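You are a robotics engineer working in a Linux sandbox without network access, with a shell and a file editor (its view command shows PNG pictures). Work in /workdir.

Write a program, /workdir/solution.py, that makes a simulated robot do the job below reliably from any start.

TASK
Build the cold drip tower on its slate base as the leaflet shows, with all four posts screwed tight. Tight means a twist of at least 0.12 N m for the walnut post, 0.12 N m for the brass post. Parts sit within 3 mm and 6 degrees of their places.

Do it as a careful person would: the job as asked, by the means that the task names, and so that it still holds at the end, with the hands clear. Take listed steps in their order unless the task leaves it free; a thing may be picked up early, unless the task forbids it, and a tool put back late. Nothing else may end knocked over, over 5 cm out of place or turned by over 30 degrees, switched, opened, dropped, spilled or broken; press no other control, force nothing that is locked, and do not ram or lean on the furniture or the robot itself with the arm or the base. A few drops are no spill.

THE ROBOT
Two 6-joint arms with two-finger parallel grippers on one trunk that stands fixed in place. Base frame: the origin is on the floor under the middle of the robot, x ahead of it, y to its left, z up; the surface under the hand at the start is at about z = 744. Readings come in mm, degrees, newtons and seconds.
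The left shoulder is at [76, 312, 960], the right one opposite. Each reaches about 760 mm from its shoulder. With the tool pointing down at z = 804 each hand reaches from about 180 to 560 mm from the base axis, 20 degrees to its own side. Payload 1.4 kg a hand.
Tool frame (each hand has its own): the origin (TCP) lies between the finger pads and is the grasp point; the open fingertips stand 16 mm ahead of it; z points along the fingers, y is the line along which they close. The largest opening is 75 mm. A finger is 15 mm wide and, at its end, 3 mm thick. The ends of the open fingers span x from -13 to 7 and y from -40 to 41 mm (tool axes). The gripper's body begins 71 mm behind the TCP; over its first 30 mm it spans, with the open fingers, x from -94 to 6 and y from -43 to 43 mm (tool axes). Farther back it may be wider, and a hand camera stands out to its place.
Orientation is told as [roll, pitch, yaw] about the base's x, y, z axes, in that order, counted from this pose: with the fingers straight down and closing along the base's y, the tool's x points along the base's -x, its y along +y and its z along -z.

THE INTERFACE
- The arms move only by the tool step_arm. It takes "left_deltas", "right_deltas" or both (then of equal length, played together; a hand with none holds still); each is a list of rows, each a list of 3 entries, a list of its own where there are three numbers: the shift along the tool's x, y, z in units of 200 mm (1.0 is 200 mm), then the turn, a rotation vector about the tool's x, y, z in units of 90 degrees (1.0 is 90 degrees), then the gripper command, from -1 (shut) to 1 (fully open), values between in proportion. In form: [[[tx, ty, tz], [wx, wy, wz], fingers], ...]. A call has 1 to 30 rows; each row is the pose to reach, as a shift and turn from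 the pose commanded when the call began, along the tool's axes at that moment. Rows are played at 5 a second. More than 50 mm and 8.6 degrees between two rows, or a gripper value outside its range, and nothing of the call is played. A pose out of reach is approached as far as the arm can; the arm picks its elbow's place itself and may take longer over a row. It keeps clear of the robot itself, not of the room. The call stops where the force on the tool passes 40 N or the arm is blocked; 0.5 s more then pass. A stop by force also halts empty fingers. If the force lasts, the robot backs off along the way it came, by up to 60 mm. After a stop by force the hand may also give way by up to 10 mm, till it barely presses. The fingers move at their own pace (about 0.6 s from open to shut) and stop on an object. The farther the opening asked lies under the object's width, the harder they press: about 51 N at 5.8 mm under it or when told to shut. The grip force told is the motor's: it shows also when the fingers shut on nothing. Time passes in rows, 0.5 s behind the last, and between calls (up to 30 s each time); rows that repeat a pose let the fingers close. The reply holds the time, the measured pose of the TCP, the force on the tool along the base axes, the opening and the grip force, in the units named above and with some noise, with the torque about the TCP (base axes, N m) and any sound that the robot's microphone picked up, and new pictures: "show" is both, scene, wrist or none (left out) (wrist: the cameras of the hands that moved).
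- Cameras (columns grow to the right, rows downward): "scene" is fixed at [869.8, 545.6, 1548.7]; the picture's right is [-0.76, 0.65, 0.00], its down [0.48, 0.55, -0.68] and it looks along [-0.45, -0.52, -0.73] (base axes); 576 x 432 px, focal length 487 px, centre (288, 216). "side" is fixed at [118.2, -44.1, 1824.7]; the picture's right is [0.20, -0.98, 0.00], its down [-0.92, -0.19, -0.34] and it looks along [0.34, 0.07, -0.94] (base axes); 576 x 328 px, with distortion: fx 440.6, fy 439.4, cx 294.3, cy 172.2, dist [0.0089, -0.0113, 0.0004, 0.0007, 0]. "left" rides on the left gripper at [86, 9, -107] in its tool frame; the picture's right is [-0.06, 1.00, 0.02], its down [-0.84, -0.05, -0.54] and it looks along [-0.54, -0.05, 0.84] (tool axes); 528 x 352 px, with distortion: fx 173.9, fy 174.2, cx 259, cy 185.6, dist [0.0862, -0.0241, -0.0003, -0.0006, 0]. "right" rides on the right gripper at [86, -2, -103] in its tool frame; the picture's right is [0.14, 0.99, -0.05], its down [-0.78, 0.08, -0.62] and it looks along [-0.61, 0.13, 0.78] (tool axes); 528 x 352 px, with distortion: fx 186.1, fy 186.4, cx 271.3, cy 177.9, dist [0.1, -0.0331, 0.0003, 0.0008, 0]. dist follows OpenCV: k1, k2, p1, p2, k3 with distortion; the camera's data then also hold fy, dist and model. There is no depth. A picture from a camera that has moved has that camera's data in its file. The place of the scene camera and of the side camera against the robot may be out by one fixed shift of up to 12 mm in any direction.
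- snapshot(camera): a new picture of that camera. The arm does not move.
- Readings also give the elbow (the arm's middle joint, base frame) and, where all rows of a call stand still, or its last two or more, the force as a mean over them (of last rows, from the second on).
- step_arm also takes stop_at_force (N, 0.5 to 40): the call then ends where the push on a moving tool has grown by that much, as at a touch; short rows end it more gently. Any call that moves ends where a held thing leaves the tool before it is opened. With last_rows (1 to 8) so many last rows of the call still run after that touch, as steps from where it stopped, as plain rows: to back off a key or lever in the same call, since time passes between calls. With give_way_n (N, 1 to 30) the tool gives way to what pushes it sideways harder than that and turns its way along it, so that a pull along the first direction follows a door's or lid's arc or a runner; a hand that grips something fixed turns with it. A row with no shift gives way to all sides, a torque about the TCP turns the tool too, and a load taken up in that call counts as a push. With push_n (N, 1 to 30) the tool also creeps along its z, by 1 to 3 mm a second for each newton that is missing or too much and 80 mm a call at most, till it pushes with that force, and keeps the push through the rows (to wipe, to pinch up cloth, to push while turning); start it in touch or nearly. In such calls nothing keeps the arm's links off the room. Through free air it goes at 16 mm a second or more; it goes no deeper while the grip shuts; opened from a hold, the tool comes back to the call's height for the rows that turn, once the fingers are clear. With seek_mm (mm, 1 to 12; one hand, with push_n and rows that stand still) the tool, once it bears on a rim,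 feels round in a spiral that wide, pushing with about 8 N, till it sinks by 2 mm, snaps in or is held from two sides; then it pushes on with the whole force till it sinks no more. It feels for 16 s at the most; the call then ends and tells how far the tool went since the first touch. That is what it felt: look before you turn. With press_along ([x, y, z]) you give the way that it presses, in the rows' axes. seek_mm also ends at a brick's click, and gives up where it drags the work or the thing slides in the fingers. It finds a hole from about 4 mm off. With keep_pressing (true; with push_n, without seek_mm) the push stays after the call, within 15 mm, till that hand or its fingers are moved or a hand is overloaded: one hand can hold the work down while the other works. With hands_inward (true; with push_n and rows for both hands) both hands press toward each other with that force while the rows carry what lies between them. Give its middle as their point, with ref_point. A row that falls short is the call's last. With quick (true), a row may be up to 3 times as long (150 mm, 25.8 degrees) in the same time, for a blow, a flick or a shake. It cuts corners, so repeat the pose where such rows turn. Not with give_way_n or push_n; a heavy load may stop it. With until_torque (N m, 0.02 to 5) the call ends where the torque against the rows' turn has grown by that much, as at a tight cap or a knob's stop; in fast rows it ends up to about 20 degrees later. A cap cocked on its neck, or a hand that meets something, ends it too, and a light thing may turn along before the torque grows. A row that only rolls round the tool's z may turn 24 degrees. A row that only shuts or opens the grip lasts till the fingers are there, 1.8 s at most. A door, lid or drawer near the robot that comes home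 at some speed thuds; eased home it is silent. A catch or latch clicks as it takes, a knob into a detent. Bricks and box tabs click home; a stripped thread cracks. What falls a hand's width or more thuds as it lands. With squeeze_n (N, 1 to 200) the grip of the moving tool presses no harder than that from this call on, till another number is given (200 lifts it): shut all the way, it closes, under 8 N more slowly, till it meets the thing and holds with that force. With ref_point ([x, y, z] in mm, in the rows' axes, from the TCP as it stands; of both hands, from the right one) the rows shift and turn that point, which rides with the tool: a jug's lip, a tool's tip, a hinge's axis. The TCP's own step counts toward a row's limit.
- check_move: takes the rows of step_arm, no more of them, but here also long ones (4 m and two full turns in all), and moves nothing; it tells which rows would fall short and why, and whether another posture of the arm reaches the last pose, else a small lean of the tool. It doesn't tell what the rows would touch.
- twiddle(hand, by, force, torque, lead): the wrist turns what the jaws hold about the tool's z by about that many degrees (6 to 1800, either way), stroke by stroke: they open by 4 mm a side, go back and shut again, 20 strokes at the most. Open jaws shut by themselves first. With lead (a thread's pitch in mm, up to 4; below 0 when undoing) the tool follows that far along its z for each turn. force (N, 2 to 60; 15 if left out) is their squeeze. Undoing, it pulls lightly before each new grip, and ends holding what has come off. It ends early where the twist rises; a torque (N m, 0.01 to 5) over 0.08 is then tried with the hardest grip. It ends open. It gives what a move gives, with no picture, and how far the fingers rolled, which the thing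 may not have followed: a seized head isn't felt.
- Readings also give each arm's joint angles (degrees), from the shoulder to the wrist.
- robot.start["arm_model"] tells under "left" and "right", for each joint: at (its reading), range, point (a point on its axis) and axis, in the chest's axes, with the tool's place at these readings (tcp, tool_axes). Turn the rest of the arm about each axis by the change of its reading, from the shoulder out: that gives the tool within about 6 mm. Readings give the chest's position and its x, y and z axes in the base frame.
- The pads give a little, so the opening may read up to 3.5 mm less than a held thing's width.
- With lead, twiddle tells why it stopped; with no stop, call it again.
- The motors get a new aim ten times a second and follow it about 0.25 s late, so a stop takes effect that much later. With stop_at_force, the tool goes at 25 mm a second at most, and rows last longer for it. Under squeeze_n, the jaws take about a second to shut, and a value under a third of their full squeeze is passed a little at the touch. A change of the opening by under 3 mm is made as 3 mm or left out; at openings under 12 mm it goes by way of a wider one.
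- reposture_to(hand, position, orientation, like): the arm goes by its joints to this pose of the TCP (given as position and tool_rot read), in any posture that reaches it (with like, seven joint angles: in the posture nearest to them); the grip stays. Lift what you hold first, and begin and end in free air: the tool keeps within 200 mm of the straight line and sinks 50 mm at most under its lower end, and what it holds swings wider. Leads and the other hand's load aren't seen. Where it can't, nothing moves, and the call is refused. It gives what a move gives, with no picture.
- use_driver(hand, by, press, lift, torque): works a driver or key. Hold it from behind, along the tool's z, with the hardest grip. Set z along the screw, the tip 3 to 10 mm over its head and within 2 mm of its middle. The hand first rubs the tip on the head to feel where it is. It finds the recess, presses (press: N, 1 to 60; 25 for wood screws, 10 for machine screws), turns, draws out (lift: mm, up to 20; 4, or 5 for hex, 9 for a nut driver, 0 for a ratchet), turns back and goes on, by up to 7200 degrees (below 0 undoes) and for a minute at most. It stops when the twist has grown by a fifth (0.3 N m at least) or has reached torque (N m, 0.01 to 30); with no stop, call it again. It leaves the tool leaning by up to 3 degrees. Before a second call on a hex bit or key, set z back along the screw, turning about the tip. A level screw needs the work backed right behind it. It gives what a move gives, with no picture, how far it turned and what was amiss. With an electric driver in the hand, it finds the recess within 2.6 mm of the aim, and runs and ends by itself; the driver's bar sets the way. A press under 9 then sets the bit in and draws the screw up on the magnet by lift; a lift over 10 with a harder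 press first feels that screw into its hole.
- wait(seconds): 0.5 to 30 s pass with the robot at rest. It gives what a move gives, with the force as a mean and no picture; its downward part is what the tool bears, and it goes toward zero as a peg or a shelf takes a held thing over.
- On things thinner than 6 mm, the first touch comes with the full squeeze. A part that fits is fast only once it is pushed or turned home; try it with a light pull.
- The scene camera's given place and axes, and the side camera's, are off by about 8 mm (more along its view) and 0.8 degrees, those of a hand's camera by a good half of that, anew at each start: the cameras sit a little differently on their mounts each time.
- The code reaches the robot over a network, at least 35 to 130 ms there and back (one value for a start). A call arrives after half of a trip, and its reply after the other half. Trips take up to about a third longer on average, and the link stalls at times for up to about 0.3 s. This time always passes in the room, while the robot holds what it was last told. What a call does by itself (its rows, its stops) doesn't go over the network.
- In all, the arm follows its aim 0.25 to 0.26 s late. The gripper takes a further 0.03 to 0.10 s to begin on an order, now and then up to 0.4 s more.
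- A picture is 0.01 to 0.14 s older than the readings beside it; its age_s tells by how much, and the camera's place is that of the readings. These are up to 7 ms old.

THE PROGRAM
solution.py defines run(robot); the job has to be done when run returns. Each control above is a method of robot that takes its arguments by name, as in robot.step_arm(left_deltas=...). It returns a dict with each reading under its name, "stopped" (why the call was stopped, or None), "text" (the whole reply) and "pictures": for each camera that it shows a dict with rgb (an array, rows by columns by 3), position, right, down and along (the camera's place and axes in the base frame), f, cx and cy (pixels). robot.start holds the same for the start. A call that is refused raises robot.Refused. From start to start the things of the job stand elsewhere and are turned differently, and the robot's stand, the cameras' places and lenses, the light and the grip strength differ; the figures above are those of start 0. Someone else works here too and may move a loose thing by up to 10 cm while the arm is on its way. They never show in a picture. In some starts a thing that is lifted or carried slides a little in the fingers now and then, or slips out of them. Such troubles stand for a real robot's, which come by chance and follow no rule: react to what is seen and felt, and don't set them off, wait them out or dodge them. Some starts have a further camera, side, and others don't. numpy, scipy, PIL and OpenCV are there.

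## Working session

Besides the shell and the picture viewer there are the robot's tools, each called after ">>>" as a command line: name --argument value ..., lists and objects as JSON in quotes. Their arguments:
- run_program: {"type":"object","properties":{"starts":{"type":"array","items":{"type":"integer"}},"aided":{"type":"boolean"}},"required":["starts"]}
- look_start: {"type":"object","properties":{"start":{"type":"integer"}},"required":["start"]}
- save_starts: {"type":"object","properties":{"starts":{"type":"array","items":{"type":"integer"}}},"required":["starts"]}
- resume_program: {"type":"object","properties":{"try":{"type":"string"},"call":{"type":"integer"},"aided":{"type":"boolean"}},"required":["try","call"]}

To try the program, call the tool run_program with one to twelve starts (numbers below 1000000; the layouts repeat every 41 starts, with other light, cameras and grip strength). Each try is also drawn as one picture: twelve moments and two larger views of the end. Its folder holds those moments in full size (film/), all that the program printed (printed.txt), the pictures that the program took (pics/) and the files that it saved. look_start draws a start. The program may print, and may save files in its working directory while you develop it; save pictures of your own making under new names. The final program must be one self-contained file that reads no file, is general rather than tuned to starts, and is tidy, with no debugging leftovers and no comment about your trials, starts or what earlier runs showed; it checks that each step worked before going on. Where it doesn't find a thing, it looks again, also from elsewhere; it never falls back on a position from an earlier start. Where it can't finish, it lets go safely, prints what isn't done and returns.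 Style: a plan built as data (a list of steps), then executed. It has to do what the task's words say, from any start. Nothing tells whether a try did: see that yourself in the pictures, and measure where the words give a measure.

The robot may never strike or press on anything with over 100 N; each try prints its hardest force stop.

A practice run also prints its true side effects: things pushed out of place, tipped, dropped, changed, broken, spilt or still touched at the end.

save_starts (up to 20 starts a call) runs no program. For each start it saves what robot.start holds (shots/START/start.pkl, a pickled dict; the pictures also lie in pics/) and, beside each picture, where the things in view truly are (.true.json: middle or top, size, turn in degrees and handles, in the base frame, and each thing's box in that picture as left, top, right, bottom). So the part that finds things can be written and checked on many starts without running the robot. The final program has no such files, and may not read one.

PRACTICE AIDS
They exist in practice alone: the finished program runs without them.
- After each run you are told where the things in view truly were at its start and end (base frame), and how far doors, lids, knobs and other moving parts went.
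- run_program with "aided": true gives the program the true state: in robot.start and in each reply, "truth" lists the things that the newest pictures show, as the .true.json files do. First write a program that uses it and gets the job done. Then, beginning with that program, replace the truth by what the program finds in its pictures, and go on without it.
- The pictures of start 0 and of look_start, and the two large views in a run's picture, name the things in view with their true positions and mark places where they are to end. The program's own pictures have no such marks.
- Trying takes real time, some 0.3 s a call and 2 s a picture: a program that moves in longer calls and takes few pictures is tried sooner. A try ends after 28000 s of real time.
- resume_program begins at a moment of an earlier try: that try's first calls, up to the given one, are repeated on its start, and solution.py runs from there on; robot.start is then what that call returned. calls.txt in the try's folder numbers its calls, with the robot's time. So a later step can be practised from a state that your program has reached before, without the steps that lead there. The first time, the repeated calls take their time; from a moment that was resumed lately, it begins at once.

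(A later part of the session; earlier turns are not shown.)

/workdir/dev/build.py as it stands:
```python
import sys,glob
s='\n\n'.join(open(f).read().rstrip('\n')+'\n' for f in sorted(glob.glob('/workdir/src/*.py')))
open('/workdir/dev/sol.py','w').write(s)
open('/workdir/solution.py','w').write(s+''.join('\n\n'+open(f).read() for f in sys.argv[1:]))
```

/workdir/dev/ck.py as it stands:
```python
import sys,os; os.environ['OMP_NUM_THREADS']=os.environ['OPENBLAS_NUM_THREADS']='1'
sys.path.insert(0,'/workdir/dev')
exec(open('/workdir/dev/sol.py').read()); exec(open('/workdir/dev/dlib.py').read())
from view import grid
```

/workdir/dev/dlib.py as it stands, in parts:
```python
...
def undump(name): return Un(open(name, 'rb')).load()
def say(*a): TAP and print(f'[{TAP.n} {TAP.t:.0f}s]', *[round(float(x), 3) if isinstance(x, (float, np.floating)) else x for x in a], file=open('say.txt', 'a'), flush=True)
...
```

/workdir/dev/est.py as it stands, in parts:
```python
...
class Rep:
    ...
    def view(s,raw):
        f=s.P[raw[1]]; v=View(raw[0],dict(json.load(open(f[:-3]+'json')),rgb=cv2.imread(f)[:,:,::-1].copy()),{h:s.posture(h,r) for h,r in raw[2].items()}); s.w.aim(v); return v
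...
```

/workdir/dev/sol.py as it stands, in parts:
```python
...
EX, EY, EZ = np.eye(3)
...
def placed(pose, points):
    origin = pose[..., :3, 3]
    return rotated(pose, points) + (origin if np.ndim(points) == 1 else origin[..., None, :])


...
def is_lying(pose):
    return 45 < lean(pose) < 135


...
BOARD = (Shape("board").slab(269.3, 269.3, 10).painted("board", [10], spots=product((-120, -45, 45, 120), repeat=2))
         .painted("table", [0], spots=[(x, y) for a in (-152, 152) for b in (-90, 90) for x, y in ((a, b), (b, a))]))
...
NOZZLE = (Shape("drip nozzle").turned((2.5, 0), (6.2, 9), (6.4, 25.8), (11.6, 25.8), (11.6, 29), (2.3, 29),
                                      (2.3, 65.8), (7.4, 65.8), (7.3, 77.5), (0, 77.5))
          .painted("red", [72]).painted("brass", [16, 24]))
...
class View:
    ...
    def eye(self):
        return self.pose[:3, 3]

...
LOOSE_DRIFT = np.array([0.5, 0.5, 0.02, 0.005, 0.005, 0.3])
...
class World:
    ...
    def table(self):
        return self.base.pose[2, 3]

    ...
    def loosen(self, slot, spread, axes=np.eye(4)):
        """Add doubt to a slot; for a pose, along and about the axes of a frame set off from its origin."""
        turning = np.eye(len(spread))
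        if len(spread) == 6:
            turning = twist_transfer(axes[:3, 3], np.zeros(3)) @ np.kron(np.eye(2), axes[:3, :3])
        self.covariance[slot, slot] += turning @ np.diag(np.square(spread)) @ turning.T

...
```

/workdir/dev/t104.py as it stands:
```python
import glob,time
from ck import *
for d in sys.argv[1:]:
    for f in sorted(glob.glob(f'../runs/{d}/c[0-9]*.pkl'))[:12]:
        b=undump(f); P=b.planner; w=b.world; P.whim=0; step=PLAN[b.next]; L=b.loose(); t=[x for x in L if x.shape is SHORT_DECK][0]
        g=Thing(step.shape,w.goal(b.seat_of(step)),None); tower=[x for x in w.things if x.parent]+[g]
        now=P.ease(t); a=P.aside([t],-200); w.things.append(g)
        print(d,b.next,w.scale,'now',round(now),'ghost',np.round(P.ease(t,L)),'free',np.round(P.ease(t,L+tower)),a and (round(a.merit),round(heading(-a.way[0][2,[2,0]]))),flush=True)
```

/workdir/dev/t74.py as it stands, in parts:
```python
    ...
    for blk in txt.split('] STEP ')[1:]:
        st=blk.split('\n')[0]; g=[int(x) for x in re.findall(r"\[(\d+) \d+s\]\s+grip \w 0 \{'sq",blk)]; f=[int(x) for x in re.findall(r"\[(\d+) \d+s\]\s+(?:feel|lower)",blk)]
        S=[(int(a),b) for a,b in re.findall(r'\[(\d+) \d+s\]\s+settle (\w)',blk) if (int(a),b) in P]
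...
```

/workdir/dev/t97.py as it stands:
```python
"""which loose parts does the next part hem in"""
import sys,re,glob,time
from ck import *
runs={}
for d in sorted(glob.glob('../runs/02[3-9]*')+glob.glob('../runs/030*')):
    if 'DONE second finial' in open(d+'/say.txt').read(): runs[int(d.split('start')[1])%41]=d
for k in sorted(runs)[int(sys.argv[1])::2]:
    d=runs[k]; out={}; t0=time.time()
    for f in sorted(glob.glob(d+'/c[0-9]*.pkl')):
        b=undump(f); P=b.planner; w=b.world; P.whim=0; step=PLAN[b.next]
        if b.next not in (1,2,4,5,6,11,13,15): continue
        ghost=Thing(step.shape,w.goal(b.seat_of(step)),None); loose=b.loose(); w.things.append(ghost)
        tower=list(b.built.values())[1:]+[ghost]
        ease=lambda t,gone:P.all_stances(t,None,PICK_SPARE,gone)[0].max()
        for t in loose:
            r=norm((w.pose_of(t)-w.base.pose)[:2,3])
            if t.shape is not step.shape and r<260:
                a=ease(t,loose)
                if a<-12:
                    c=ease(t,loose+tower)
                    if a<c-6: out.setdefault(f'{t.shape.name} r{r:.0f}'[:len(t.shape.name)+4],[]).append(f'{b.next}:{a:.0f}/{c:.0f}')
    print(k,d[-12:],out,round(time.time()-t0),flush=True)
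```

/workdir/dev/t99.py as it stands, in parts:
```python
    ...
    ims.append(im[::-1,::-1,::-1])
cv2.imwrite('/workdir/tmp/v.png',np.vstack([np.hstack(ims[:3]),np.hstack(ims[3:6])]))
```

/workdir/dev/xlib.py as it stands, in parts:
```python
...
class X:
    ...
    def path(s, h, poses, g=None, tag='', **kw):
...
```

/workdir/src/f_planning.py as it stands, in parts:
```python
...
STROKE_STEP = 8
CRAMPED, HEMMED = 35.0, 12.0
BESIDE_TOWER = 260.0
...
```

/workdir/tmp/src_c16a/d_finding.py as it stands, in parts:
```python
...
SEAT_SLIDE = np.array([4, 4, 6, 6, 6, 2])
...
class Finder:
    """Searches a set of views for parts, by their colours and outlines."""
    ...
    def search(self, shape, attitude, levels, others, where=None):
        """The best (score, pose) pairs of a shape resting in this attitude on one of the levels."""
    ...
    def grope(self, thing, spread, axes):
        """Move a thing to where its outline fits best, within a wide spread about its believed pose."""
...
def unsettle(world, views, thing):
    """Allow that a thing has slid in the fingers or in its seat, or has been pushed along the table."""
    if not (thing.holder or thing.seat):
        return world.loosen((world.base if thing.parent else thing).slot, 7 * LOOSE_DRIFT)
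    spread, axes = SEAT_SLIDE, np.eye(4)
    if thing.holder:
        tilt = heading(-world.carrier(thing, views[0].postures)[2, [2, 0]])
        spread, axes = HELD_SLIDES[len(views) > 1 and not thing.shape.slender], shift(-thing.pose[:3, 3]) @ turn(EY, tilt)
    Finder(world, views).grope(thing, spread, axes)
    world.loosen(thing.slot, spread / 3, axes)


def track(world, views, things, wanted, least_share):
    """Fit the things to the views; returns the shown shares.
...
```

>>> run_program --starts '[591,564,468,605]' --aided true

```text
start 591: the program ran to its end; ended at 3687 s after 2691 calls; force stops 0; side effects: none; picture: runs/034_start591/film.png
truly, at the start (base frame, mm): slate tower base middle [436.0, 47.0, 746.0], turned 175.0 degrees; cork coaster middle [287.0, -133.0, 745.0], turned -36.0 degrees; glass server middle [439.0, -248.0, 776.0], turned 74.0 degrees; long deck middle [272.0, 270.0, 752.0], turned 158.0 degrees; short deck middle [232.0, 83.0, 736.0], turned -172.0 degrees; black seat ring middle [207.0, 414.0, 749.0], turned 73.0 degrees; brass finial middle [430.0, 444.0, 743.0], turned -178.0 degrees; black seat ring middle [320.0, 442.0, 744.0], turned 36.0 degrees; brass finial middle [435.0, 376.0, 754.0], turned 112.0 degrees; amber grounds glass middle [361.0, -127.0, 774.0], turned 23.0 degrees; white filter middle [288.0, -244.0, 761.0], turned 21.0 degrees; drip spreader middle [373.0, -215.0, 748.0], turned -13.0 degrees; blue water glass middle [477.0, -139.0, 781.0], turned 106.0 degrees; drip nozzle middle [580.0, -297.0, 742.0], turned -73.0 degrees; walnut cover middle [350.0, -385.0, 751.0], turned -47.0 degrees; walnut post middle [405.0, 209.0, 795.0], turned 4.0 degrees
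truly, at the end (base frame, mm): slate tower base middle [436.0, 47.0, 746.0], turned 175.0 degrees; cork coaster middle [436.0, 47.0, 755.0], turned 7.0 degrees; glass server middle [436.0, 47.0, 796.0], turned 113.0 degrees; long deck middle [436.0, 47.0, 861.0], turned 175.0 degrees; short deck middle [435.0, 47.0, 970.0], turned -5.0 degrees; black seat ring middle [435.0, 47.0, 976.0], turned -50.0 degrees; brass finial middle [487.0, 43.0, 989.0], turned -141.0 degrees; black seat ring middle [436.0, 48.0, 861.0], turned -89.0 degrees; brass finial middle [385.0, 51.0, 989.0], turned 79.0 degrees; amber grounds glass middle [436.0, 48.0, 889.0], turned 69.0 degrees; white filter middle [436.0, 48.0, 894.0], turned 4.0 degrees; drip spreader middle [437.0, 47.0, 924.0], turned 129.0 degrees; blue water glass middle [434.0, 47.0, 1010.0], turned 130.0 degrees; drip nozzle middle [433.0, 47.0, 1001.0], turned -95.0 degrees; walnut cover middle [433.0, 48.0, 1058.0], turned 75.0 degrees; walnut post middle [362.0, 54.0, 806.0], turned 36.0 degrees

start 564: the program ran to its end; ended at 2786 s after 1886 calls; force stops 0; side effects: none; picture: runs/034_start564/film.png
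truly, at the start (base frame, mm): slate tower base middle [481.0, 35.0, 747.0], turned -103.0 degrees; cork coaster middle [263.0, 397.0, 746.0], turned 107.0 degrees; glass server middle [346.0, 366.0, 776.0], turned -164.0 degrees; long deck middle [347.0, -182.0, 753.0], turned 3.0 degrees; short deck middle [350.0, -258.0, 748.0], turned 5.0 degrees; black seat ring middle [311.0, 443.0, 740.0], turned 51.0 degrees; brass finial middle [474.0, 456.0, 744.0], turned 167.0 degrees; black seat ring middle [517.0, -283.0, 750.0], turned 16.0 degrees; brass finial middle [528.0, 401.0, 741.0], turned -95.0 degrees; amber grounds glass middle [459.0, 318.0, 774.0], turned -127.0 degrees; white filter middle [314.0, 257.0, 762.0], turned -84.0 degrees; drip spreader middle [368.0, 293.0, 749.0], turned 74.0 degrees; blue water glass middle [470.0, 387.0, 781.0], turned 40.0 degrees; drip nozzle middle [460.0, 247.0, 780.0], turned -85.0 degrees; walnut cover middle [369.0, 184.0, 754.0], turned -149.0 degrees; walnut post middle [503.0, -371.0, 794.0], turned 46.0 degrees
truly, at the end (base frame, mm): slate tower base middle [481.0, 35.0, 747.0], turned -104.0 degrees; cork coaster middle [481.0, 34.0, 756.0], turned 44.0 degrees; glass server middle [479.0, 35.0, 795.0], turned 142.0 degrees; long deck middle [481.0, 35.0, 857.0], turned 76.0 degrees; short deck middle [481.0, 35.0, 962.0], turned 76.0 degrees; black seat ring middle [481.0, 35.0, 968.0], turned -42.0 degrees; brass finial middle [493.0, 82.0, 980.0], turned 72.0 degrees; black seat ring middle [482.0, 35.0, 858.0], turned 45.0 degrees; brass finial middle [470.0, -13.0, 980.0], turned -176.0 degrees; amber grounds glass middle [482.0, 34.0, 884.0], turned 86.0 degrees; white filter middle [482.0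, 34.0, 890.0], turned -74.0 degrees; drip spreader middle [482.0, 34.0, 918.0], turned 0.0 degrees; blue water glass middle [480.0, 35.0, 1001.0], turned -2.0 degrees; drip nozzle middle [480.0, 35.0, 992.0], turned -111.0 degrees; walnut cover middle [480.0, 35.0, 1047.0], turned -173.0 degrees; walnut post middle [464.0, -34.0, 804.0], turned -152.0 degrees

start 468: the program ran to its end; ended at 3407 s after 2365 calls; force stops 0; side effects: none; picture: runs/034_start468/film.png
truly, at the start (base frame, mm): slate tower base middle [436.0, 47.0, 746.0], turned 175.0 degrees; cork coaster middle [287.0, -133.0, 745.0], turned -36.0 degrees; glass server middle [439.0, -248.0, 776.0], turned 74.0 degrees; long deck middle [272.0, 270.0, 752.0], turned 158.0 degrees; short deck middle [232.0, 83.0, 736.0], turned -172.0 degrees; black seat ring middle [207.0, 414.0, 749.0], turned 73.0 degrees; brass finial middle [430.0, 445.0, 743.0], turned -178.0 degrees; black seat ring middle [320.0, 442.0, 744.0], turned 36.0 degrees; brass finial middle [435.0, 377.0, 754.0], turned 112.0 degrees; amber grounds glass middle [361.0, -127.0, 774.0], turned 23.0 degrees; white filter middle [288.0, -244.0, 761.0], turned 21.0 degrees; drip spreader middle [374.0, -215.0, 748.0], turned -13.0 degrees; blue water glass middle [477.0, -139.0, 781.0], turned 106.0 degrees; drip nozzle middle [580.0, -297.0, 742.0], turned -73.0 degrees; walnut cover middle [350.0, -385.0, 751.0], turned -47.0 degrees; walnut post middle [405.0, 209.0, 795.0], turned 4.0 degrees
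truly, at the end (base frame, mm): slate tower base middle [436.0, 47.0, 746.0], turned 175.0 degrees; cork coaster middle [435.0, 48.0, 755.0], turned -1.0 degrees; glass server middle [434.0, 46.0, 796.0], turned 110.0 degrees; long deck middle [436.0, 47.0, 861.0], turned 175.0 degrees; short deck middle [435.0, 47.0, 970.0], turned 175.0 degrees; black seat ring middle [435.0, 47.0, 976.0], turned -48.0 degrees; brass finial middle [385.0, 52.0, 989.0], turned 127.0 degrees; black seat ring middle [436.0, 48.0, 861.0], turned -102.0 degrees; brass finial middle [487.0, 43.0, 989.0], turned 125.0 degrees; amber grounds glass middle [436.0, 48.0, 889.0], turned 79.0 degrees; white filter middle [436.0, 48.0, 894.0], turned 8.0 degrees; drip spreader middle [436.0, 48.0, 924.0], turned 6.0 degrees; blue water glass middle [435.0, 48.0, 1010.0], turned 132.0 degrees; drip nozzle middle [435.0, 48.0, 1001.0], turned -59.0 degrees; walnut cover middle [434.0, 49.0, 1058.0], turned 77.0 degrees; walnut post middle [363.0, 54.0, 806.0], turned 36.0 degrees

start 605: the program ran to its end; ended at 2795 s after 1922 calls; force stops 0; side effects: none; picture: runs/034_start605/film.png
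truly, at the start (base frame, mm): slate tower base middle [481.0, 35.0, 747.0], turned -103.0 degrees; cork coaster middle [263.0, 397.0, 746.0], turned 107.0 degrees; glass server middle [346.0, 366.0, 776.0], turned -164.0 degrees; long deck middle [347.0, -182.0, 753.0], turned 3.0 degrees; short deck middle [350.0, -258.0, 748.0], turned 5.0 degrees; black seat ring middle [311.0, 443.0, 740.0], turned 51.0 degrees; brass finial middle [474.0, 456.0, 744.0], turned 167.0 degrees; black seat ring middle [517.0, -283.0, 750.0], turned 16.0 degrees; brass finial middle [528.0, 401.0, 741.0], turned -95.0 degrees; amber grounds glass middle [459.0, 318.0, 774.0], turned -127.0 degrees; white filter middle [314.0, 257.0, 762.0], turned -84.0 degrees; drip spreader middle [368.0, 293.0, 749.0], turned 74.0 degrees; blue water glass middle [470.0, 387.0, 781.0], turned 40.0 degrees; drip nozzle middle [460.0, 247.0, 780.0], turned -85.0 degrees; walnut cover middle [369.0, 184.0, 754.0], turned -149.0 degrees; walnut post middle [503.0, -371.0, 794.0], turned 46.0 degrees
truly, at the end (base frame, mm): slate tower base middle [481.0, 34.0, 747.0], turned -103.0 degrees; cork coaster middle [481.0, 35.0, 756.0], turned -17.0 degrees; glass server middle [480.0, 36.0, 795.0], turned 144.0 degrees; long deck middle [481.0, 34.0, 857.0], turned 77.0 degrees; short deck middle [480.0, 34.0, 962.0], turned 77.0 degrees; black seat ring middle [480.0, 35.0, 968.0], turned -42.0 degrees; brass finial middle [492.0, 82.0, 980.0], turned 63.0 degrees; black seat ring middle [482.0, 34.0, 858.0], turned 18.0 degrees; brass finial middle [470.0, -14.0, 980.0], turned -177.0 degrees; amber grounds glass middle [481.0, 34.0, 884.0], turned 94.0 degrees; white filter middle [481.0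, 34.0, 890.0], turned -67.0 degrees; drip spreader middle [482.0, 33.0, 918.0], turned 11.0 degrees; blue water glass middle [480.0, 34.0, 1001.0], turned -2.0 degrees; drip nozzle middle [480.0, 35.0, 992.0], turned -106.0 degrees; walnut cover middle [481.0, 35.0, 1047.0], turned 178.0 degrees; walnut post middle [465.0, -34.0, 804.0], turned -151.0 degrees
```

```bash
cd /workdir; for d in runs/034*; do echo $d; grep -E "FAIL|CRASH|STOP|RESCUE|ASIDE|SETDOWN" $d/say.txt | sed 's/in carry_out>//' | cut -c1-130; done; python3 dev/t96.py '034*'; python3 dev/t72.py 'walnut cover' 'walnut cover' 'blue water glass' '03[04]_*'; python3 dev/t72.py 'drip nozzle' 'drip nozzle' 'blue water glass' '03[04]_*' | head -5;  python3 dev/t72.py 'blue glass' 'blue water glass' 'short deck' '03[04]_*' | head -5
```

```text
runs/034_start468
[1314 1828s] FAILED the amber glass does not sit in its place bring
[1734 2474s] FAILED the drip nozzle is not seen where it should be bring>take>expect
[1760 2514s] FAILED the drip nozzle is not seen where it should be bring>take>expect
[1827 2599s] FAILED the drip nozzle was not found bring>choose
[1890 2688s] FAILED the drip nozzle is not seen where it should be bring>take>expect
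[1960 2772s] FAILED the drip nozzle was not found bring>choose
runs/034_start564
[485 738s] FAILED the right arm was stopped: stopped in row 14 (right hand): the held thing left the tool; the commanded pose is n
runs/034_start591
[95 125s] FAILED the cork coaster is not seen where it should be bring>take>expect
[462 586s] RESCUE short_deck left [489. 479. 734.] -12.107
[1617 2157s] FAILED the amber glass is not seen where it should be bring>put>enter>look>expect
[1637 2188s] SETDOWN
[1913 2590s] FAILED the drip nozzle is not seen where it should be bring>take>expect
[2013 2738s] FAILED the drip nozzle is not seen where it should be bring>take>expect
[2089 2832s] FAILED the drip nozzle was not found bring>choose
[2149 2912s] FAILED the drip nozzle is not seen where it should be bring>take>expect
[2225 2998s] FAILED the drip nozzle was not found bring>choose
[2279 3074s] FAILED no hand can take the drip nozzle to its place bring>take
[2282 3079s] FAILED no hand can take the drip nozzle to its place bring>take
runs/034_start605
[1379 1992s] FAILED the drip spreader is not seen where it should be bring>examine>expect
[1413 2051s] FAILED the short deck is not seen where it should be bring>take>expect
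[1692 2442s] FAILED the right arm was stopped: stopped in row 7 (right hand): the held thing left the tool; the commanded pose is 
034_start468 [(([-0.9, -0.4]), ([-1.5, -2. ]))] end [-1.5 -1.5]
034_start564 [(([-1.2,  0.2]), ([-2. ,  0.5]))] end [-2.   0.5]
034_start605 [(([-0.3,  1.3]), ([-1.,  1.]))] end [-1.   1.5]
4 est [-0.48  0.33] [0.65 0.61] true [-1.12 -0.12] [0.74 1.14] err [-0.65 -0.45] [0.11 0.7 ] slope 1.3827433628318582
[0.5 1.  1.2 1.3]
0hover             14 [-0.64 -0.13 -0.57  0.08 -0.4  -0.1   0.    0.    0.  ] [0.87 0.78 0.71 0.55 1.16 1.  ]
1felt              14 [ -0.58   0.09  -0.5    0.25  -0.39   0.19  -0.03   0.23 -11.99] [0.91 0.98 0.74 0.65 1.06 0.88]
2lowered           14 [ -0.9    0.08  -0.69   0.15  -0.71   0.18  -0.48   0.28 -12.01] [1.79 0.98 1.15 0.73 1.98 0.87]
3opened            14 [ -0.58   0.17  -0.57   0.12  -0.42   0.15  -0.51   0.22 -11.87] [0.81 0.99 0.71 0.55 0.99 0.86]
4done              14 [ -0.58   0.17  -0.57   0.12  -0.42   0.15 -25.14  -5.05  25.78] [0.81 0.99 0.71 0.55 0.99 0.86]
5first finial      14 [ -0.62   0.32  -0.52   0.17  -0.53   0.56 -13.49  -9.01 -51.9 ] [0.8  1.04 0.67 0.57 1.01 1.26]
6second finial     14 [ -0.41   0.52  -0.4    0.26  -0.32   0.88 -70.83 -59.52 -54.02] [1.02 0.94 0.75 0.53 1.12 1.1 ]
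0hover             14 [-0.28  0.07 -0.5   0.05  0.91 -0.45  0.    0.    0.  ] [0.62 0.91 0.52 0.79 0.79 0.65]
1felt              14 [ -0.5    0.07  -0.62   0.03   0.25  -0.25  -0.56   0.47 -15.36] [0.69 0.99 0.54 0.78 0.75 0.98]
2lowered           14 [ -0.5    0.07  -0.56  -0.01   0.06  -0.09  -0.8    0.57 -17.76] [0.69 0.99 0.62 0.72 0.88 1.07]
3opened            14 [ -0.56   0.02  -0.56  -0.01  -0.39   0.05  -0.79   0.64 -17.81] [0.82 0.89 0.62 0.72 0.81 0.95]
4done              14 [ -0.56   0.02  -0.56  -0.01  -0.39   0.05 -36.15   1.9    2.44] [0.82 0.89 0.62 0.72 0.81 0.95]
0hover             14 [-0.03  0.2  -0.32  0.11 -0.24 -0.29  0.    0.    0.  ] [0.11 0.48 0.46 0.32 0.66 1.13]
1felt              14 [ -0.44   0.09  -0.92   0.01  -0.46   0.2    0.04   0.32 -16.09] [0.38 0.48 0.47 0.54 0.71 0.86]
2lowered           14 [ -0.44   0.09  -0.43   0.07  -0.3    0.21   0.     0.07 -20.66] [0.38 0.48 0.59 0.68 0.75 0.9 ]
3opened            14 [ -0.39   0.14  -0.54  -0.03  -0.3    0.02   0.01   0.19 -20.59] [0.47 0.5  0.57 0.63 0.61 0.87]
4done              14 [ -0.39   0.14  -0.54  -0.03  -0.3    0.02 -20.36   0.59  15.34] [0.47 0.5  0.57 0.63 0.61 0.87]
```

```bash
cd /workdir; for d in runs/034_start591 runs/034_start468; do echo $d; sed -n '/STEP drip nozzle/,/DONE drip nozzle/p' $d/say.txt | grep -E "plan|obs|FAILED|SEEK|DONE" | sed 's/|.*upd/upd/; s/in carry_out>//; s/ s [01]\.[0-9]*$//' | cut -c1-150 | head -42; done; grep "plan short_deck" runs/034_start468/say.txt
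```

```text
runs/034_start591
[1887 2535s]  plan drip_nozzle [ 535. -310.  745.] lean 93 right tilt 114 grip 0 merit -37.1 RELAY
[1892 2550s]  obs r drip_nozzle=0.19 upd [ 0.  0.  0. -0. -0.  0.]
[1895 2554s]  obs r drip_nozzle=0.67 upd [ 1.8  3.2 -0.7  0.6 -0.3 -2.5]
[1904 2569s]  obs l drip_nozzle=0.77 upd [ 1.6 -9.8  2.7  1.7  0.6  4. ]
[1904 2569s]  plan drip_nozzle [ 538. -317.  747.] lean 93 right tilt 114 grip 0 merit -42.4 RELAY
[1913 2590s]  obs r drip_nozzle=0.26 upd [0. 0. 0. 0. 0. 0.]
[1913 2590s] FAILED the drip nozzle is not seen where it should be bring>take>expect
[1933 2618s] SEEK ['drip nozzle'] [ 576.36 -305.16  745.22] -> []
[1988 2684s] SEEK ['drip nozzle'] None -> [('drip_nozzle', array([ 533., -310.,  754.]), 97)]
[1988 2684s]  plan drip_nozzle [ 533. -310.  754.] lean 97 right tilt 114 grip 0 merit -40.1 RELAY
[1991 2695s]  obs r drip_nozzle=0.50 upd [ 2.9  1.  -0.4 -0.2  0.3  0. ]
[1994 2701s]  obs r drip_nozzle=0.31 upd [ 0.3  0.1  0.   0.  -0.   0. ]
[2001 2715s]  obs l drip_nozzle=0.68 upd [-0.6  0.6 -0.6  0.5 -0.3 -0.4]
[2008 2730s]  obs r drip_nozzle=0.75 upd [-1.2 -1.  -0.5 -0.1 -0.5  0.4]
[2008 2730s]  plan drip_nozzle [ 534. -309.  753.] lean 97 right tilt 114 grip 0 merit -34.6 RELAY
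[2013 2738s]  obs r drip_nozzle=0.36 upd [0. 0. 0. 0. 0. 0.]
[2013 2738s] FAILED the drip nozzle is not seen where it should be bring>take>expect
[2031 2764s] SEEK ['drip nozzle'] [ 572.69 -299.91  747.91] -> []
[2089 2832s] SEEK ['drip nozzle'] None -> []
[2089 2832s] FAILED the drip nozzle was not found bring>choose
[2141 2891s] SEEK ['drip nozzle'] None -> [('drip_nozzle', array([ 537., -310.,  749.]), 93)]
[2141 2891s]  plan drip_nozzle [ 537. -310.  749.] lean 93 right tilt 126 grip 0 merit -28.4 RELAY
[2144 2902s]  obs r drip_nozzle=0.73 upd [ 0.5 -1.  -0.8 -0.2  0.6 -0.3]
[2144 2902s]  plan drip_nozzle [ 537. -311.  749.] lean 94 right tilt 114 grip 0 merit -38.5 RELAY
[2149 2912s]  obs r drip_nozzle=0.37 upd [-0.1 -0.1  0.  -0.  -0.  -0. ]
[2149 2912s] FAILED the drip nozzle is not seen where it should be bring>take>expect
[2167 2935s] SEEK ['drip nozzle'] [ 575.53 -301.69  746.08] -> []
[2225 2998s] SEEK ['drip nozzle'] None -> []
[2225 2998s] FAILED the drip nozzle was not found bring>choose
[2271 3058s] SEEK ['drip nozzle'] None -> [('drip_nozzle', array([ 543., -310.,  740.]), 91)]
[2271 3058s]  plan drip_nozzle [ 543. -310.  740.] lean 91 left tilt -126 grip 0 merit -inf 
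[2276 3071s]  obs l drip_nozzle=0.40 upd [-2.9 -1.5 -0.1 -0.  -0.2  0. ]
[2279 3074s]  obs l drip_nozzle=0.82 upd [11.1 -5.3  0.8 -0.2  0.7  0.7]
[2279 3074s]  plan drip_nozzle [ 551. -317.  741.] lean 92 left tilt -126 grip 0 merit -inf 
[2279 3074s] FAILED no hand can take the drip nozzle to its place bring>take
[2279 3074s]  plan drip_nozzle [ 551. -317.  741.] lean 92 left tilt -126 grip 0 merit -inf 
[2282 3079s]  obs l drip_nozzle=0.83 upd [-3.1 -1.   0.4 -0.  -0.   1.2]
[2282 3079s]  plan drip_nozzle [ 548. -318.  742.] lean 92 left tilt -126 grip 0 merit -inf 
[2282 3079s] FAILED no hand can take the drip nozzle to its place bring>take
[2282 3079s]  plan drip_nozzle [ 548. -318.  742.] lean 92 left tilt -126 grip 0 merit -inf 
[2285 3083s]  obs l drip_nozzle=0.66 upd [-4.2  0.3  1.6 -0.3  0.5 -0.3]
[2285 3083s]  plan drip_nozzle [ 544. -317.  743.] lean 92 right tilt 114 grip 1 merit -30.1 RELAY
runs/034_start468
[1705 2414s]  plan drip_nozzle [ 535. -307.  748.] lean 95 right tilt 114 grip 0 merit -36.4 RELAY
[1710 2428s]  obs r drip_nozzle=0.30 upd [-0. -0.  0.  0.  0. -0.]
[1713 2434s]  obs r drip_nozzle=0.30 upd [ 0.  0.  0.  0.  0. -0.]
[1722 2450s]  obs l drip_nozzle=0.55 upd [-0.1 -1.   0.5 -0.  -0.1  0.5]
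[1729 2465s]  obs r drip_nozzle=0.73 upd [-0.7  1.5  0.5  0.1  0.1 -0.4]
[1729 2465s]  plan drip_nozzle [ 535. -306.  749.] lean 95 right tilt 114 grip 0 merit -40.5 RELAY
[1734 2474s]  obs r drip_nozzle=0.35 upd [0. 0. 0. 0. 0. 0.]
[1734 2474s] FAILED the drip nozzle is not seen where it should be bring>take>expect
[1752 2495s] SEEK ['drip nozzle'] [ 572.91 -296.97  745.43] -> [('drip_nozzle', array([ 534., -307.,  750.]), 96)]
[1752 2495s]  plan drip_nozzle [ 534. -307.  750.] lean 96 right tilt 114 grip 0 merit -31.3 RELAY
[1755 2504s]  obs r drip_nozzle=0.75 upd [ 0.2  0.8 -0.1 -0.   0.  -0.1]
[1755 2504s]  plan drip_nozzle [ 534. -306.  750.] lean 96 right tilt 114 grip 0 merit -31.2 RELAY
[1760 2514s]  obs r drip_nozzle=0.38 upd [0. 0. 0. 0. 0. 0.]
[1760 2514s] FAILED the drip nozzle is not seen where it should be bring>take>expect
[1778 2540s] SEEK ['drip nozzle'] [ 572.23 -297.    745.77] -> []
[1827 2599s] SEEK ['drip nozzle'] None -> []
[1827 2599s] FAILED the drip nozzle was not found bring>choose
[1879 2664s] SEEK ['drip nozzle'] None -> [('drip_nozzle', array([ 535., -306.,  748.]), 95)]
[1879 2664s]  plan drip_nozzle [ 535. -306.  748.] lean 95 right tilt 114 grip 0 merit -23.3 RELAY
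[1882 2675s]  obs r drip_nozzle=0.51 upd [ 0.5 -0.8  1.6 -0.7  1.5  0.2]
[1885 2679s]  obs r drip_nozzle=0.72 upd [-0.7 -0.4  0.1  0.1 -0.7 -0.2]
[1885 2679s]  plan drip_nozzle [ 535. -307.  750.] lean 96 right tilt 114 grip 0 merit -31.6 RELAY
[1890 2688s]  obs r drip_nozzle=0.37 upd [ 0.2  0.3  0.   0.  -0.1  0.2]
[1890 2688s] FAILED the drip nozzle is not seen where it should be bring>take>expect
[1908 2710s] SEEK ['drip nozzle'] [ 573.4  -297.21  745.58] -> []
[1960 2772s] SEEK ['drip nozzle'] None -> []
[1960 2772s] FAILED the drip nozzle was not found bring>choose
[2015 2842s] SEEK ['drip nozzle'] None -> [('drip_nozzle', array([ 536., -306.,  748.]), 94)]
[2015 2842s]  plan drip_nozzle [ 536. -306.  748.] lean 94 right tilt 114 grip 0 merit -22.7 RELAY
[2018 2852s]  obs r drip_nozzle=0.65 upd [ 0.7 -0.6  0.1  0.   0.4 -0.5]
[2018 2852s]  plan drip_nozzle [ 536. -307.  748.] lean 94 right tilt 114 grip 0 merit -20.9 RELAY
[2023 2862s]  obs r drip_nozzle=0.36 upd [ 0.3 -0.7 -0.6  0.  -0.6  0.9]
[2028 2869s]  obs r drip_nozzle=0.46 upd [0.3 0.5 0.2 0.1 0.  0.1]
[2043 2894s]  obs r drip_nozzle=0.78 upd [-6.3 -0.7 -7.2  0.3  1.9 -0.3]
[2048 2906s]  obs l slate_base=0.85 upd [-0.4 -0.  -0.   0.   0.  -0.1]
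[2052 2911s]  obs rl drip_nozzle=0.78 slate_base=0.87 upd [-1.8  0.4  4.1 -0.  -0.2  0.1]
[2056 2916s]  obs rl drip_nozzle=0.79 slate_base=0.86 upd [ 0.3 -0.  -0.4  0.  -0.   0. ]
[2060 2920s]  obs rl drip_nozzle=0.76 slate_base=0.85 upd [-0.3  0.1 -0.2  0.1  0.2  0.1]
[2064 2926s]  obs rl drip_nozzle=0.71 slate_base=0.86 upd [-1.4  0.4 -0.5  0.1  1.3  0.2]
[2070 2931s]  obs rl drip_nozzle=0.67 upd [ 2.1 -0.8 -0.1  2.6  0.3 -0.1]
[2070 2931s]  plan drip_nozzle [ 533. -174.  746.] lean 93 right tilt 66 grip 0 merit -11.1 
[2077 2947s]  obs r drip_nozzle=0.85 upd [ 8.   0.8  4.3  2.7 -1.3  0.2]
[1474 2079s]  plan short_deck [224.  85. 732.] lean 1 right tilt -12 grip 1 merit -48.9 RELAY
[1479 2092s]  plan short_deck [223.  84. 732.] lean 1 right tilt -18 grip 1 merit -52.4 RELAY
[1531 2173s]  plan short_deck [ 366. -212.  745.] lean 1 left tilt 36 grip 0 merit -9.6 
[1538 2181s]  plan short_deck [ 365. -211.  745.] lean 0 left tilt 36 grip 0 merit -9.6 
```

```bash
cd /workdir; python3 dev/build.py; cd dev; sed -i "s/round(now)/np.round(now)/; s/\[:12\]/[:12]/; s/print(d,b.next,w.scale,/print(d,b.next,/" t104.py; python3 t104.py 034_start468 2>&1 | sed -n '1,5p;12p'
```

```text
034_start468 0 now -5.0 ghost -5.0 free -5.0 (-13, -18)
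034_start468 1 now -5.0 ghost -5.0 free -5.0 (-17, -18)
034_start468 2 now -5.0 ghost -12.0 free -5.0 (-23, -24)
034_start468 3 now -12.0 ghost -12.0 free -5.0 None
034_start468 4 now -11.0 ghost -13.0 free -5.0 (-46, -18)
034_start468 11 now -15.0 ghost -15.0 free -5.0 (-31, -12)
```

```bash
cd /workdir; python3 - <<'E'
import cv2,numpy as np
F=['034_start468/o1710r','034_start468/o1729r','034_start468/o1734r','034_start468/o2028r','034_start591/o1913r','034_start591/o1904l']
A=[]
for f in F:
    im=cv2.imread(f'runs/{f}.jpg').astype(int); m=(im[...,2]>110)&(im[...,2]>2.2*im[...,1])&(im[...,2]>2*im[...,0])&(np.abs(im[...,1]-im[...,0])<22)
    y,x=np.unravel_index(cv2.blur(m.astype('f4'),(21,21)).argmax(),m.shape); y=np.clip(y,150,im.shape[0]-250); x=np.clip(x,220,im.shape[1]-220)
    A.append(cv2.putText(im[y-150:y+250,x-220:x+220].astype('u1').copy(),f[-10:],(5,20),0,.7,(0,255,255),2))
cv2.imwrite('tmp/v.png',np.vstack([np.hstack(A[:3]),np.hstack(A[3:])]))
E
cd dev; sed -i 's/if a<-12:/if a<-6:/; s/if a<c-6:/if a<c-3:/' t97.py; (python3 t97.py 0 & python3 t97.py 1; wait) | grep -v "{}" | cut -c1-200
```

```text
17 029_start386 {'short deck r21': ['2:-22/-6'], 'short deck r20': ['4:-inf/-6', '5:-inf/-5', '6:-inf/-5']} 4
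29 024_start193 {'seat ring r3': ['1:-inf/-30', '11:-inf/-15'], 'seat ring r8': ['2:-inf/-40'], 'seat ring r10': ['4:-inf/-32'], 'seat ring r11': ['5:-inf/-35', '6:-inf/-29']} 16
```

View /workdir/tmp/v.png

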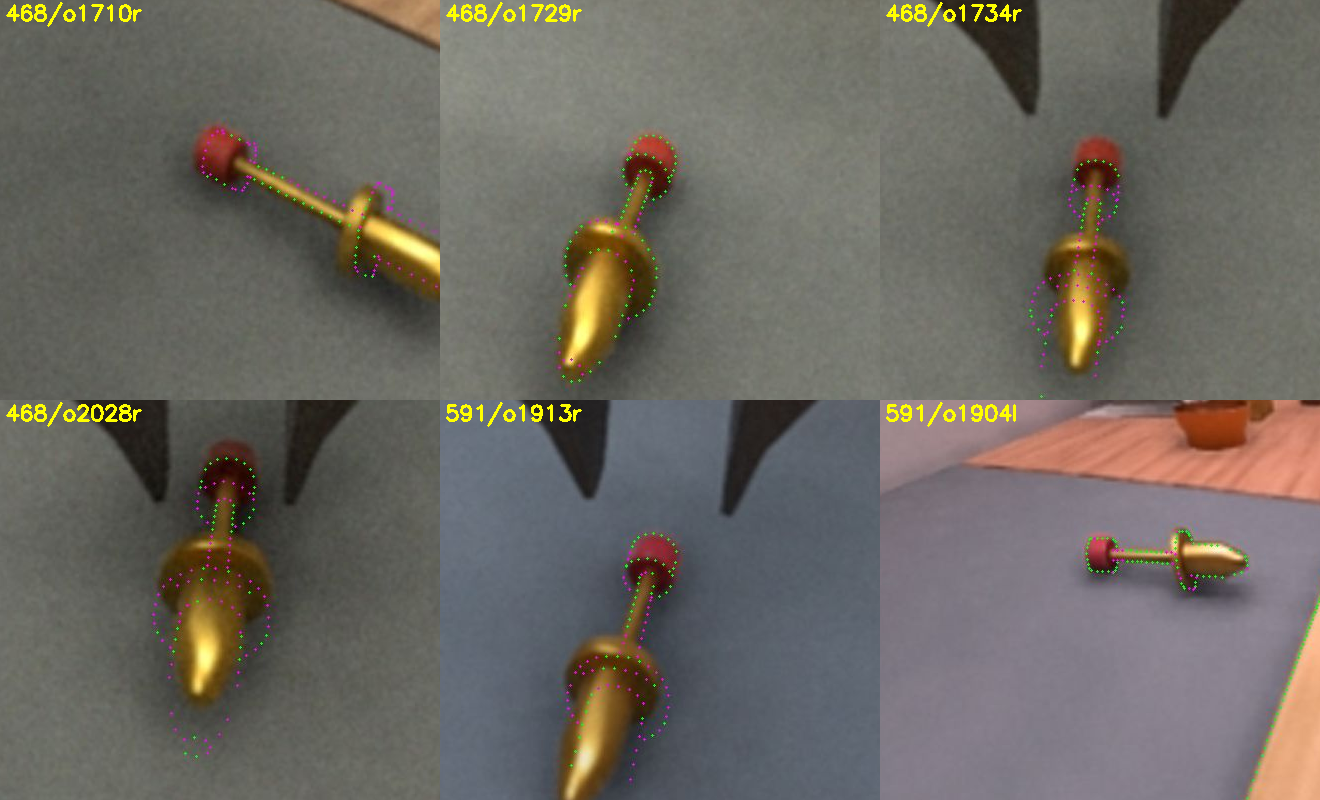

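```bash
cd /workdir; grep -n "FOUND_SPREAD =" src/*.py; sed -n '/^def tell_ends/,/^def unsettle/p' src/d_finding.py; cd dev; cat > t106.py <<'E'
"""lying nozzle: track from the checkpoint through all views before the first grip"""
import est,ck,re
from est import *
def variant(k):
    def uns(world,views,thing):
        if k==0 or not is_lying(thing.pose): return world.loosen(thing.slot,7*LOOSE_DRIFT)
        if k==1: Finder(world,views).grope(thing,SEAT_SLIDE,np.eye(4)); world.loosen(thing.slot,SEAT_SLIDE/3)
        if k==2: world.loosen(thing.slot,(3.5,3.5,3,2,2,2))
    ck.unsettle=uns
for run in sys.argv[1:]:
  for k in (0,1,2):
    variant(k); R=Rep(run); txt=open(R.dir+'/say.txt').read(); n0=int(re.search(r'\[(\d+) \d+s\] STEP drip nozzle',txt)[1])
    n1=min(int(x) for x in re.findall(r'\[(\d+) \d+s\]\s+grip',txt) if int(x)>n0)
    b=undump(f'{R.dir}/c{n0:04d}.pkl'); R.w=w=b.world; t=[x for x in w.things if x.shape is NOZZLE][0]; out=[]
    T={x['name']:np.array(x['centre']) for x in R.start['truth']}; true=T['drip nozzle']-T['slate tower base']
    for name,n,a in R.ev:
        if name=='track' and n0<n<n1 and len(out)<8:
            V=[R.view(r) for r in a[0]]; w.loosen(t.slot,(.4,.4,.2,.1,.1,.2))
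            r=track(w,V,[x for x in w.things if x is t or x.shape is BOARD],[t],.5)
            e=placed(t.pose,EZ*39*w.scale)-placed(w.base.pose,EZ*15.25*w.scale)-true
            out.append(f"{V[0].hand[0]}{r.get(t,0):.2f}{e.round().astype(int).tolist()}".replace(' ',''))
    print(run,k,*out,flush=True)
E
python3 t106.py 034_start468 029_start386 > /tmp/o1.txt 2>&1 & python3 t106.py 034_start591 028_start345; wait; cat /tmp/o1.txt
```

```text
src/d_finding.py:9:FOUND_SPREAD = (2, 2, 2, 3, 3, 2)
def tell_ends(world, views, thing):
    """Turn a lying thing end for end if the views show it better that way."""
    fits = []
    for pose in (thing.pose, thing.pose @ shift(EZ * thing.shape.height * world.scale) @ turn(EX, 180)):
        earlier = Adjustment(world, views)
        world.reset(thing, pose, FOUND_SPREAD)
        fits.append((shown_shares(Adjustment(world, views).fit_edges([thing], rounds=3), 1).get(thing, 0), thing.pose))
        earlier.undo()
    world.reset(thing, max(fits, key=lambda fit: fit[0])[1], FOUND_SPREAD)
    Adjustment(world, views).fit_edges([thing])
    seat_on_supports(world, [thing])


def unsettle(world, views, thing):
034_start591 0 r0.20[1,-1,-2] r0.67[4,0,-3] l0.74[5,-5,0] r0.42[5,-5,0] r0.74[6,-6,-1] r0.27[6,-6,-1] l0.74[6,-6,-1] r0.72[4,-4,0]
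034_start591 1 r0.69[18,-1,3] r0.70[7,2,-5] l0.74[8,4,-8] r0.79[11,3,0] r0.72[4,-4,2] r0.74[6,0,-2] l0.68[7,-1,0] r0.75[5,-2,0]
034_start591 2 r0.20[1,-1,-2] r0.67[4,0,-3] l0.73[3,-3,2] r0.61[1,-1,3] r0.72[3,-2,3] r0.58[5,-3,2] l0.71[4,-2,2] r0.72[4,-3,2]
028_start345 0 r0.60[6,1,0] r0.29[7,2,0] l0.65[5,1,-2] r0.66[5,2,-2] r0.64[6,0,-1] r0.73[6,0,0] r0.57[6,1,0]
028_start345 1 r0.60[6,1,0] r0.82[18,3,7] l0.73[7,-2,-1] r0.80[6,1,-1] r0.73[5,1,0] r0.72[5,0,0] r0.95[4,1,0]
028_start345 2 r0.60[6,1,0] r0.29[7,2,0] l0.65[5,1,-2] r0.66[5,2,-2] r0.64[6,0,-1] r0.73[6,0,0] r0.96[4,2,0]
034_start468 0 r0.30[3,-2,1] r0.30[3,-2,1] l0.55[2,-2,1] r0.74[2,-1,1] r0.36[2,-1,1] r0.75[4,-1,1] r0.39[4,-1,1] r0.71[5,-1,1]
034_start468 1 r0.67[13,2,6] r0.72[18,2,2] l0.51[6,-2,-5] r0.65[6,0,-3] r0.79[11,1,1] r0.75[6,-1,1] r0.78[10,0,5] r0.71[10,0,5]
034_start468 2 r0.30[3,-2,1] r0.30[3,-2,1] l0.55[2,-2,1] r0.74[2,-1,1] r0.36[2,-1,1] r0.75[4,-1,1] r0.75[11,0,2] r0.66[12,-2,1]
029_start386 0 r0.70[6,-5,0] r0.27[6,-5,0] l0.71[5,-4,-1] r0.82[3,-1,1] r0.83[3,-1,0] r0.83[4,-1,0]
029_start386 1 r0.70[6,-5,0] r0.80[15,1,2] l0.73[3,-4,-1] r0.82[1,-1,0] r0.83[3,-1,0] r0.83[4,-1,0]
029_start386 2 r0.70[6,-5,0] r0.27[6,-5,0] l0.71[5,-4,-1] r0.82[3,-1,1] r0.83[3,-1,0] r0.83[4,-1,0]
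```

```bash
cd /workdir; python3 - <<'E'
import sys; sys.path.insert(0,'/workdir/dev'); from sub import *
s=open('src/d_finding.py').read()
if 'has rolled' not in s:
    sub('d','''    """Allow that a thing has slid in the fingers or in its seat, or has been pushed along the table."""
    if not (thing.holder or thing.seat):
''','''    """Allow that a thing has slid in the fingers or in its seat, has rolled, or has been pushed along the table."""
    if not (thing.holder or thing.seat or is_lying(thing.pose)):
''')
    sub('f','CRAMPED, HEMMED = 35.0, 12.0','CRAMPED, HEMMED = 35.0, 4.0')
E
grep -n "has rolled" -A1 src/d_finding.py; grep -n "HEMMED =" src/f_planning.py; python3 dev/build.py dev/dlib.py dev/evt.py
```

```text
396:    """Allow that a thing has slid in the fingers or in its seat, has rolled, or has been pushed along the table."""
397-    if not (thing.holder or thing.seat or is_lying(thing.pose)):
10:CRAMPED, HEMMED = 35.0, 4.0
```

>>> run_program --starts '[468,492]' --aided true

```text
start 468: the program ran to its end; ended at 3247 s after 2189 calls; force stops 0; side effects: none; picture: runs/035_start468/film.png
truly, at the start (base frame, mm): slate tower base middle [436.0, 47.0, 746.0], turned 175.0 degrees; cork coaster middle [287.0, -133.0, 745.0], turned -36.0 degrees; glass server middle [439.0, -248.0, 776.0], turned 74.0 degrees; long deck middle [272.0, 270.0, 752.0], turned 158.0 degrees; short deck middle [232.0, 83.0, 736.0], turned -172.0 degrees; black seat ring middle [207.0, 414.0, 749.0], turned 73.0 degrees; brass finial middle [430.0, 445.0, 743.0], turned -178.0 degrees; black seat ring middle [320.0, 442.0, 744.0], turned 36.0 degrees; brass finial middle [435.0, 377.0, 754.0], turned 112.0 degrees; amber grounds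 glass middle [361.0, -127.0, 774.0], turned 23.0 degrees; white filter middle [288.0, -244.0, 761.0], turned 21.0 degrees; drip spreader middle [374.0, -215.0, 748.0], turned -13.0 degrees; blue water glass middle [477.0, -139.0, 781.0], turned 106.0 degrees; drip nozzle middle [580.0, -297.0, 742.0], turned -73.0 degrees; walnut cover middle [350.0, -385.0, 751.0], turned -47.0 degrees; walnut post middle [405.0, 209.0, 795.0], turned 4.0 degrees
truly, at the end (base frame, mm): slate tower base middle [435.0, 48.0, 746.0], turned 175.0 degrees; cork coaster middle [436.0, 48.0, 755.0], turned 59.0 degrees; glass server middle [436.0, 48.0, 796.0], turned 111.0 degrees; long deck middle [436.0, 48.0, 861.0], turned 175.0 degrees; short deck middle [435.0, 47.0, 970.0], turned -5.0 degrees; black seat ring middle [435.0, 47.0, 976.0], turned -52.0 degrees; brass finial middle [385.0, 52.0, 989.0], turned 156.0 degrees; black seat ring middle [436.0, 48.0, 861.0], turned -122.0 degrees; brass finial middle [487.0, 44.0, 989.0], turned 162.0 degrees; amber grounds glass middle [436.0, 47.0, 889.0], turned 75.0 degrees; white filter middle [436.0, 47.0, 894.0], turned 15.0 degrees; drip spreader middle [435.0, 47.0, 924.0], turned 4.0 degrees; blue water glass middle [434.0, 47.0, 1010.0], turned 128.0 degrees; drip nozzle middle [434.0, 46.0, 1001.0], turned -133.0 degrees; walnut cover middle [434.0, 46.0, 1058.0], turned 77.0 degrees; walnut post middle [362.0, 54.0, 806.0], turned 36.0 degrees

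start 492: the program ran to its end; ended at 2855 s after 2029 calls; force stops 0; side effects: none; picture: runs/035_start492/film.png
truly, at the start (base frame, mm): slate tower base middle [502.0, -83.0, 760.0], turned -179.0 degrees; cork coaster middle [331.0, -250.0, 759.0], turned -11.0 degrees; glass server middle [572.0, -256.0, 792.0], turned 155.0 degrees; long deck middle [316.0, -18.0, 763.0], turned 77.0 degrees; short deck middle [439.0, 142.0, 761.0], turned -103.0 degrees; black seat ring middle [318.0, 261.0, 763.0], turned -67.0 degrees; brass finial middle [589.0, 330.0, 754.0], turned 95.0 degrees; black seat ring middle [475.0, 298.0, 763.0], turned 105.0 degrees; brass finial middle [464.0, 250.0, 768.0], turned -123.0 degrees; amber grounds glass middle [424.0, -256.0, 790.0], turned 109.0 degrees; white filter middle [339.0, -333.0, 776.0], turned -89.0 degrees; drip spreader middle [465.0, -327.0, 763.0], turned -97.0 degrees; blue water glass middle [540.0, -332.0, 797.0], turned 148.0 degrees; drip nozzle middle [579.0, -416.0, 796.0], turned -89.0 degrees; walnut cover middle [438.0, -460.0, 768.0], turned -60.0 degrees; walnut post middle [538.0, 152.0, 811.0], turned 96.0 degrees
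truly, at the end (base frame, mm): slate tower base middle [502.0, -83.0, 760.0], turned -179.0 degrees; cork coaster middle [501.0, -83.0, 770.0], turned -29.0 degrees; glass server middle [502.0, -83.0, 812.0], turned 146.0 degrees; long deck middle [502.0, -83.0, 879.0], turned 1.0 degrees; short deck middle [502.0, -83.0, 992.0], turned -179.0 degrees; black seat ring middle [502.0, -83.0, 880.0], turned -81.0 degrees; brass finial middle [555.0, -82.0, 1012.0], turned 50.0 degrees; black seat ring middle [502.0, -84.0, 998.0], turned -1.0 degrees; brass finial middle [449.0, -84.0, 1012.0], turned -162.0 degrees; amber grounds glass middle [502.0, -83.0, 908.0], turned 101.0 degrees; white filter middle [504.0, -83.0, 914.0], turned -98.0 degrees; drip spreader middle [503.0, -83.0, 945.0], turned -66.0 degrees; blue water glass middle [502.0, -84.0, 1034.0], turned 177.0 degrees; drip nozzle middle [503.0, -84.0, 1025.0], turned -50.0 degrees; walnut cover middle [503.0, -84.0, 1084.0], turned -10.0 degrees; walnut post middle [425.0, -84.0, 822.0], turned 30.0 degrees
```

```bash
cd /workdir; for d in runs/035*; do echo $d; grep -E "FAIL|CRASH|STOP|RESCUE|ASIDE|SETDOWN" $d/say.txt | sed 's/in carry_out>//' | cut -c1-130; done; python3 dev/build.py; rm -rf tmp/src_c16b; cp -r src tmp/src_c16b; cp solution.py tmp/solution_036.py; python3 -m pyflakes solution.py 2>&1 | head; grep -nE "pickle|open\(|truth|say\(|print\(" solution.py; awk 'length>130' solution.py | wc -l; wc -l solution.py; diff tmp/solution_031.py solution.py | grep -c '^[<>]'; python3 -c "import solution; print(solution.run)"
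```

```text
runs/035_start468
[432 590s] RESCUE short_deck left [496. 453. 733.] -12.524
[747 1075s] FAILED the glass server does not sit in its place bring
[776 1131s] FAILED the glass server does not sit in its place bring
[1886 2764s] FAILED the fingers did not get round the drip nozzle bring>take
runs/035_start492
[1898 2668s] SETDOWN
python3.13: No module named pyflakes
2790:                print(f"While clearing the hands: {failure}.")
2801:        print(f"Stopped, because {failure}. Not done: {', '.join(step.name for step in steps)}.")
1
2803 solution.py
76
<function run at 0x7f5470248860>
```

```bash
cd /workdir; awk 'length>128{print FILENAME":"FNR": "$0}' src/*.py
```

```text
src/g_plan.py:34:     Step("drip nozzle", NOZZLE, ["blue glass"], 0, GLASS_FLOOR - 26, 26, BLUE_GLASS.height - GLASS_FLOOR + 26, drop=17, beyond=1),
src/i_building.py:384:             poses = backed(arms.tool(hand), np.linspace(BACK, 8, 7)) if empty else raised(arms.tool(hand), np.linspace(LIFT, 5, 5))
```

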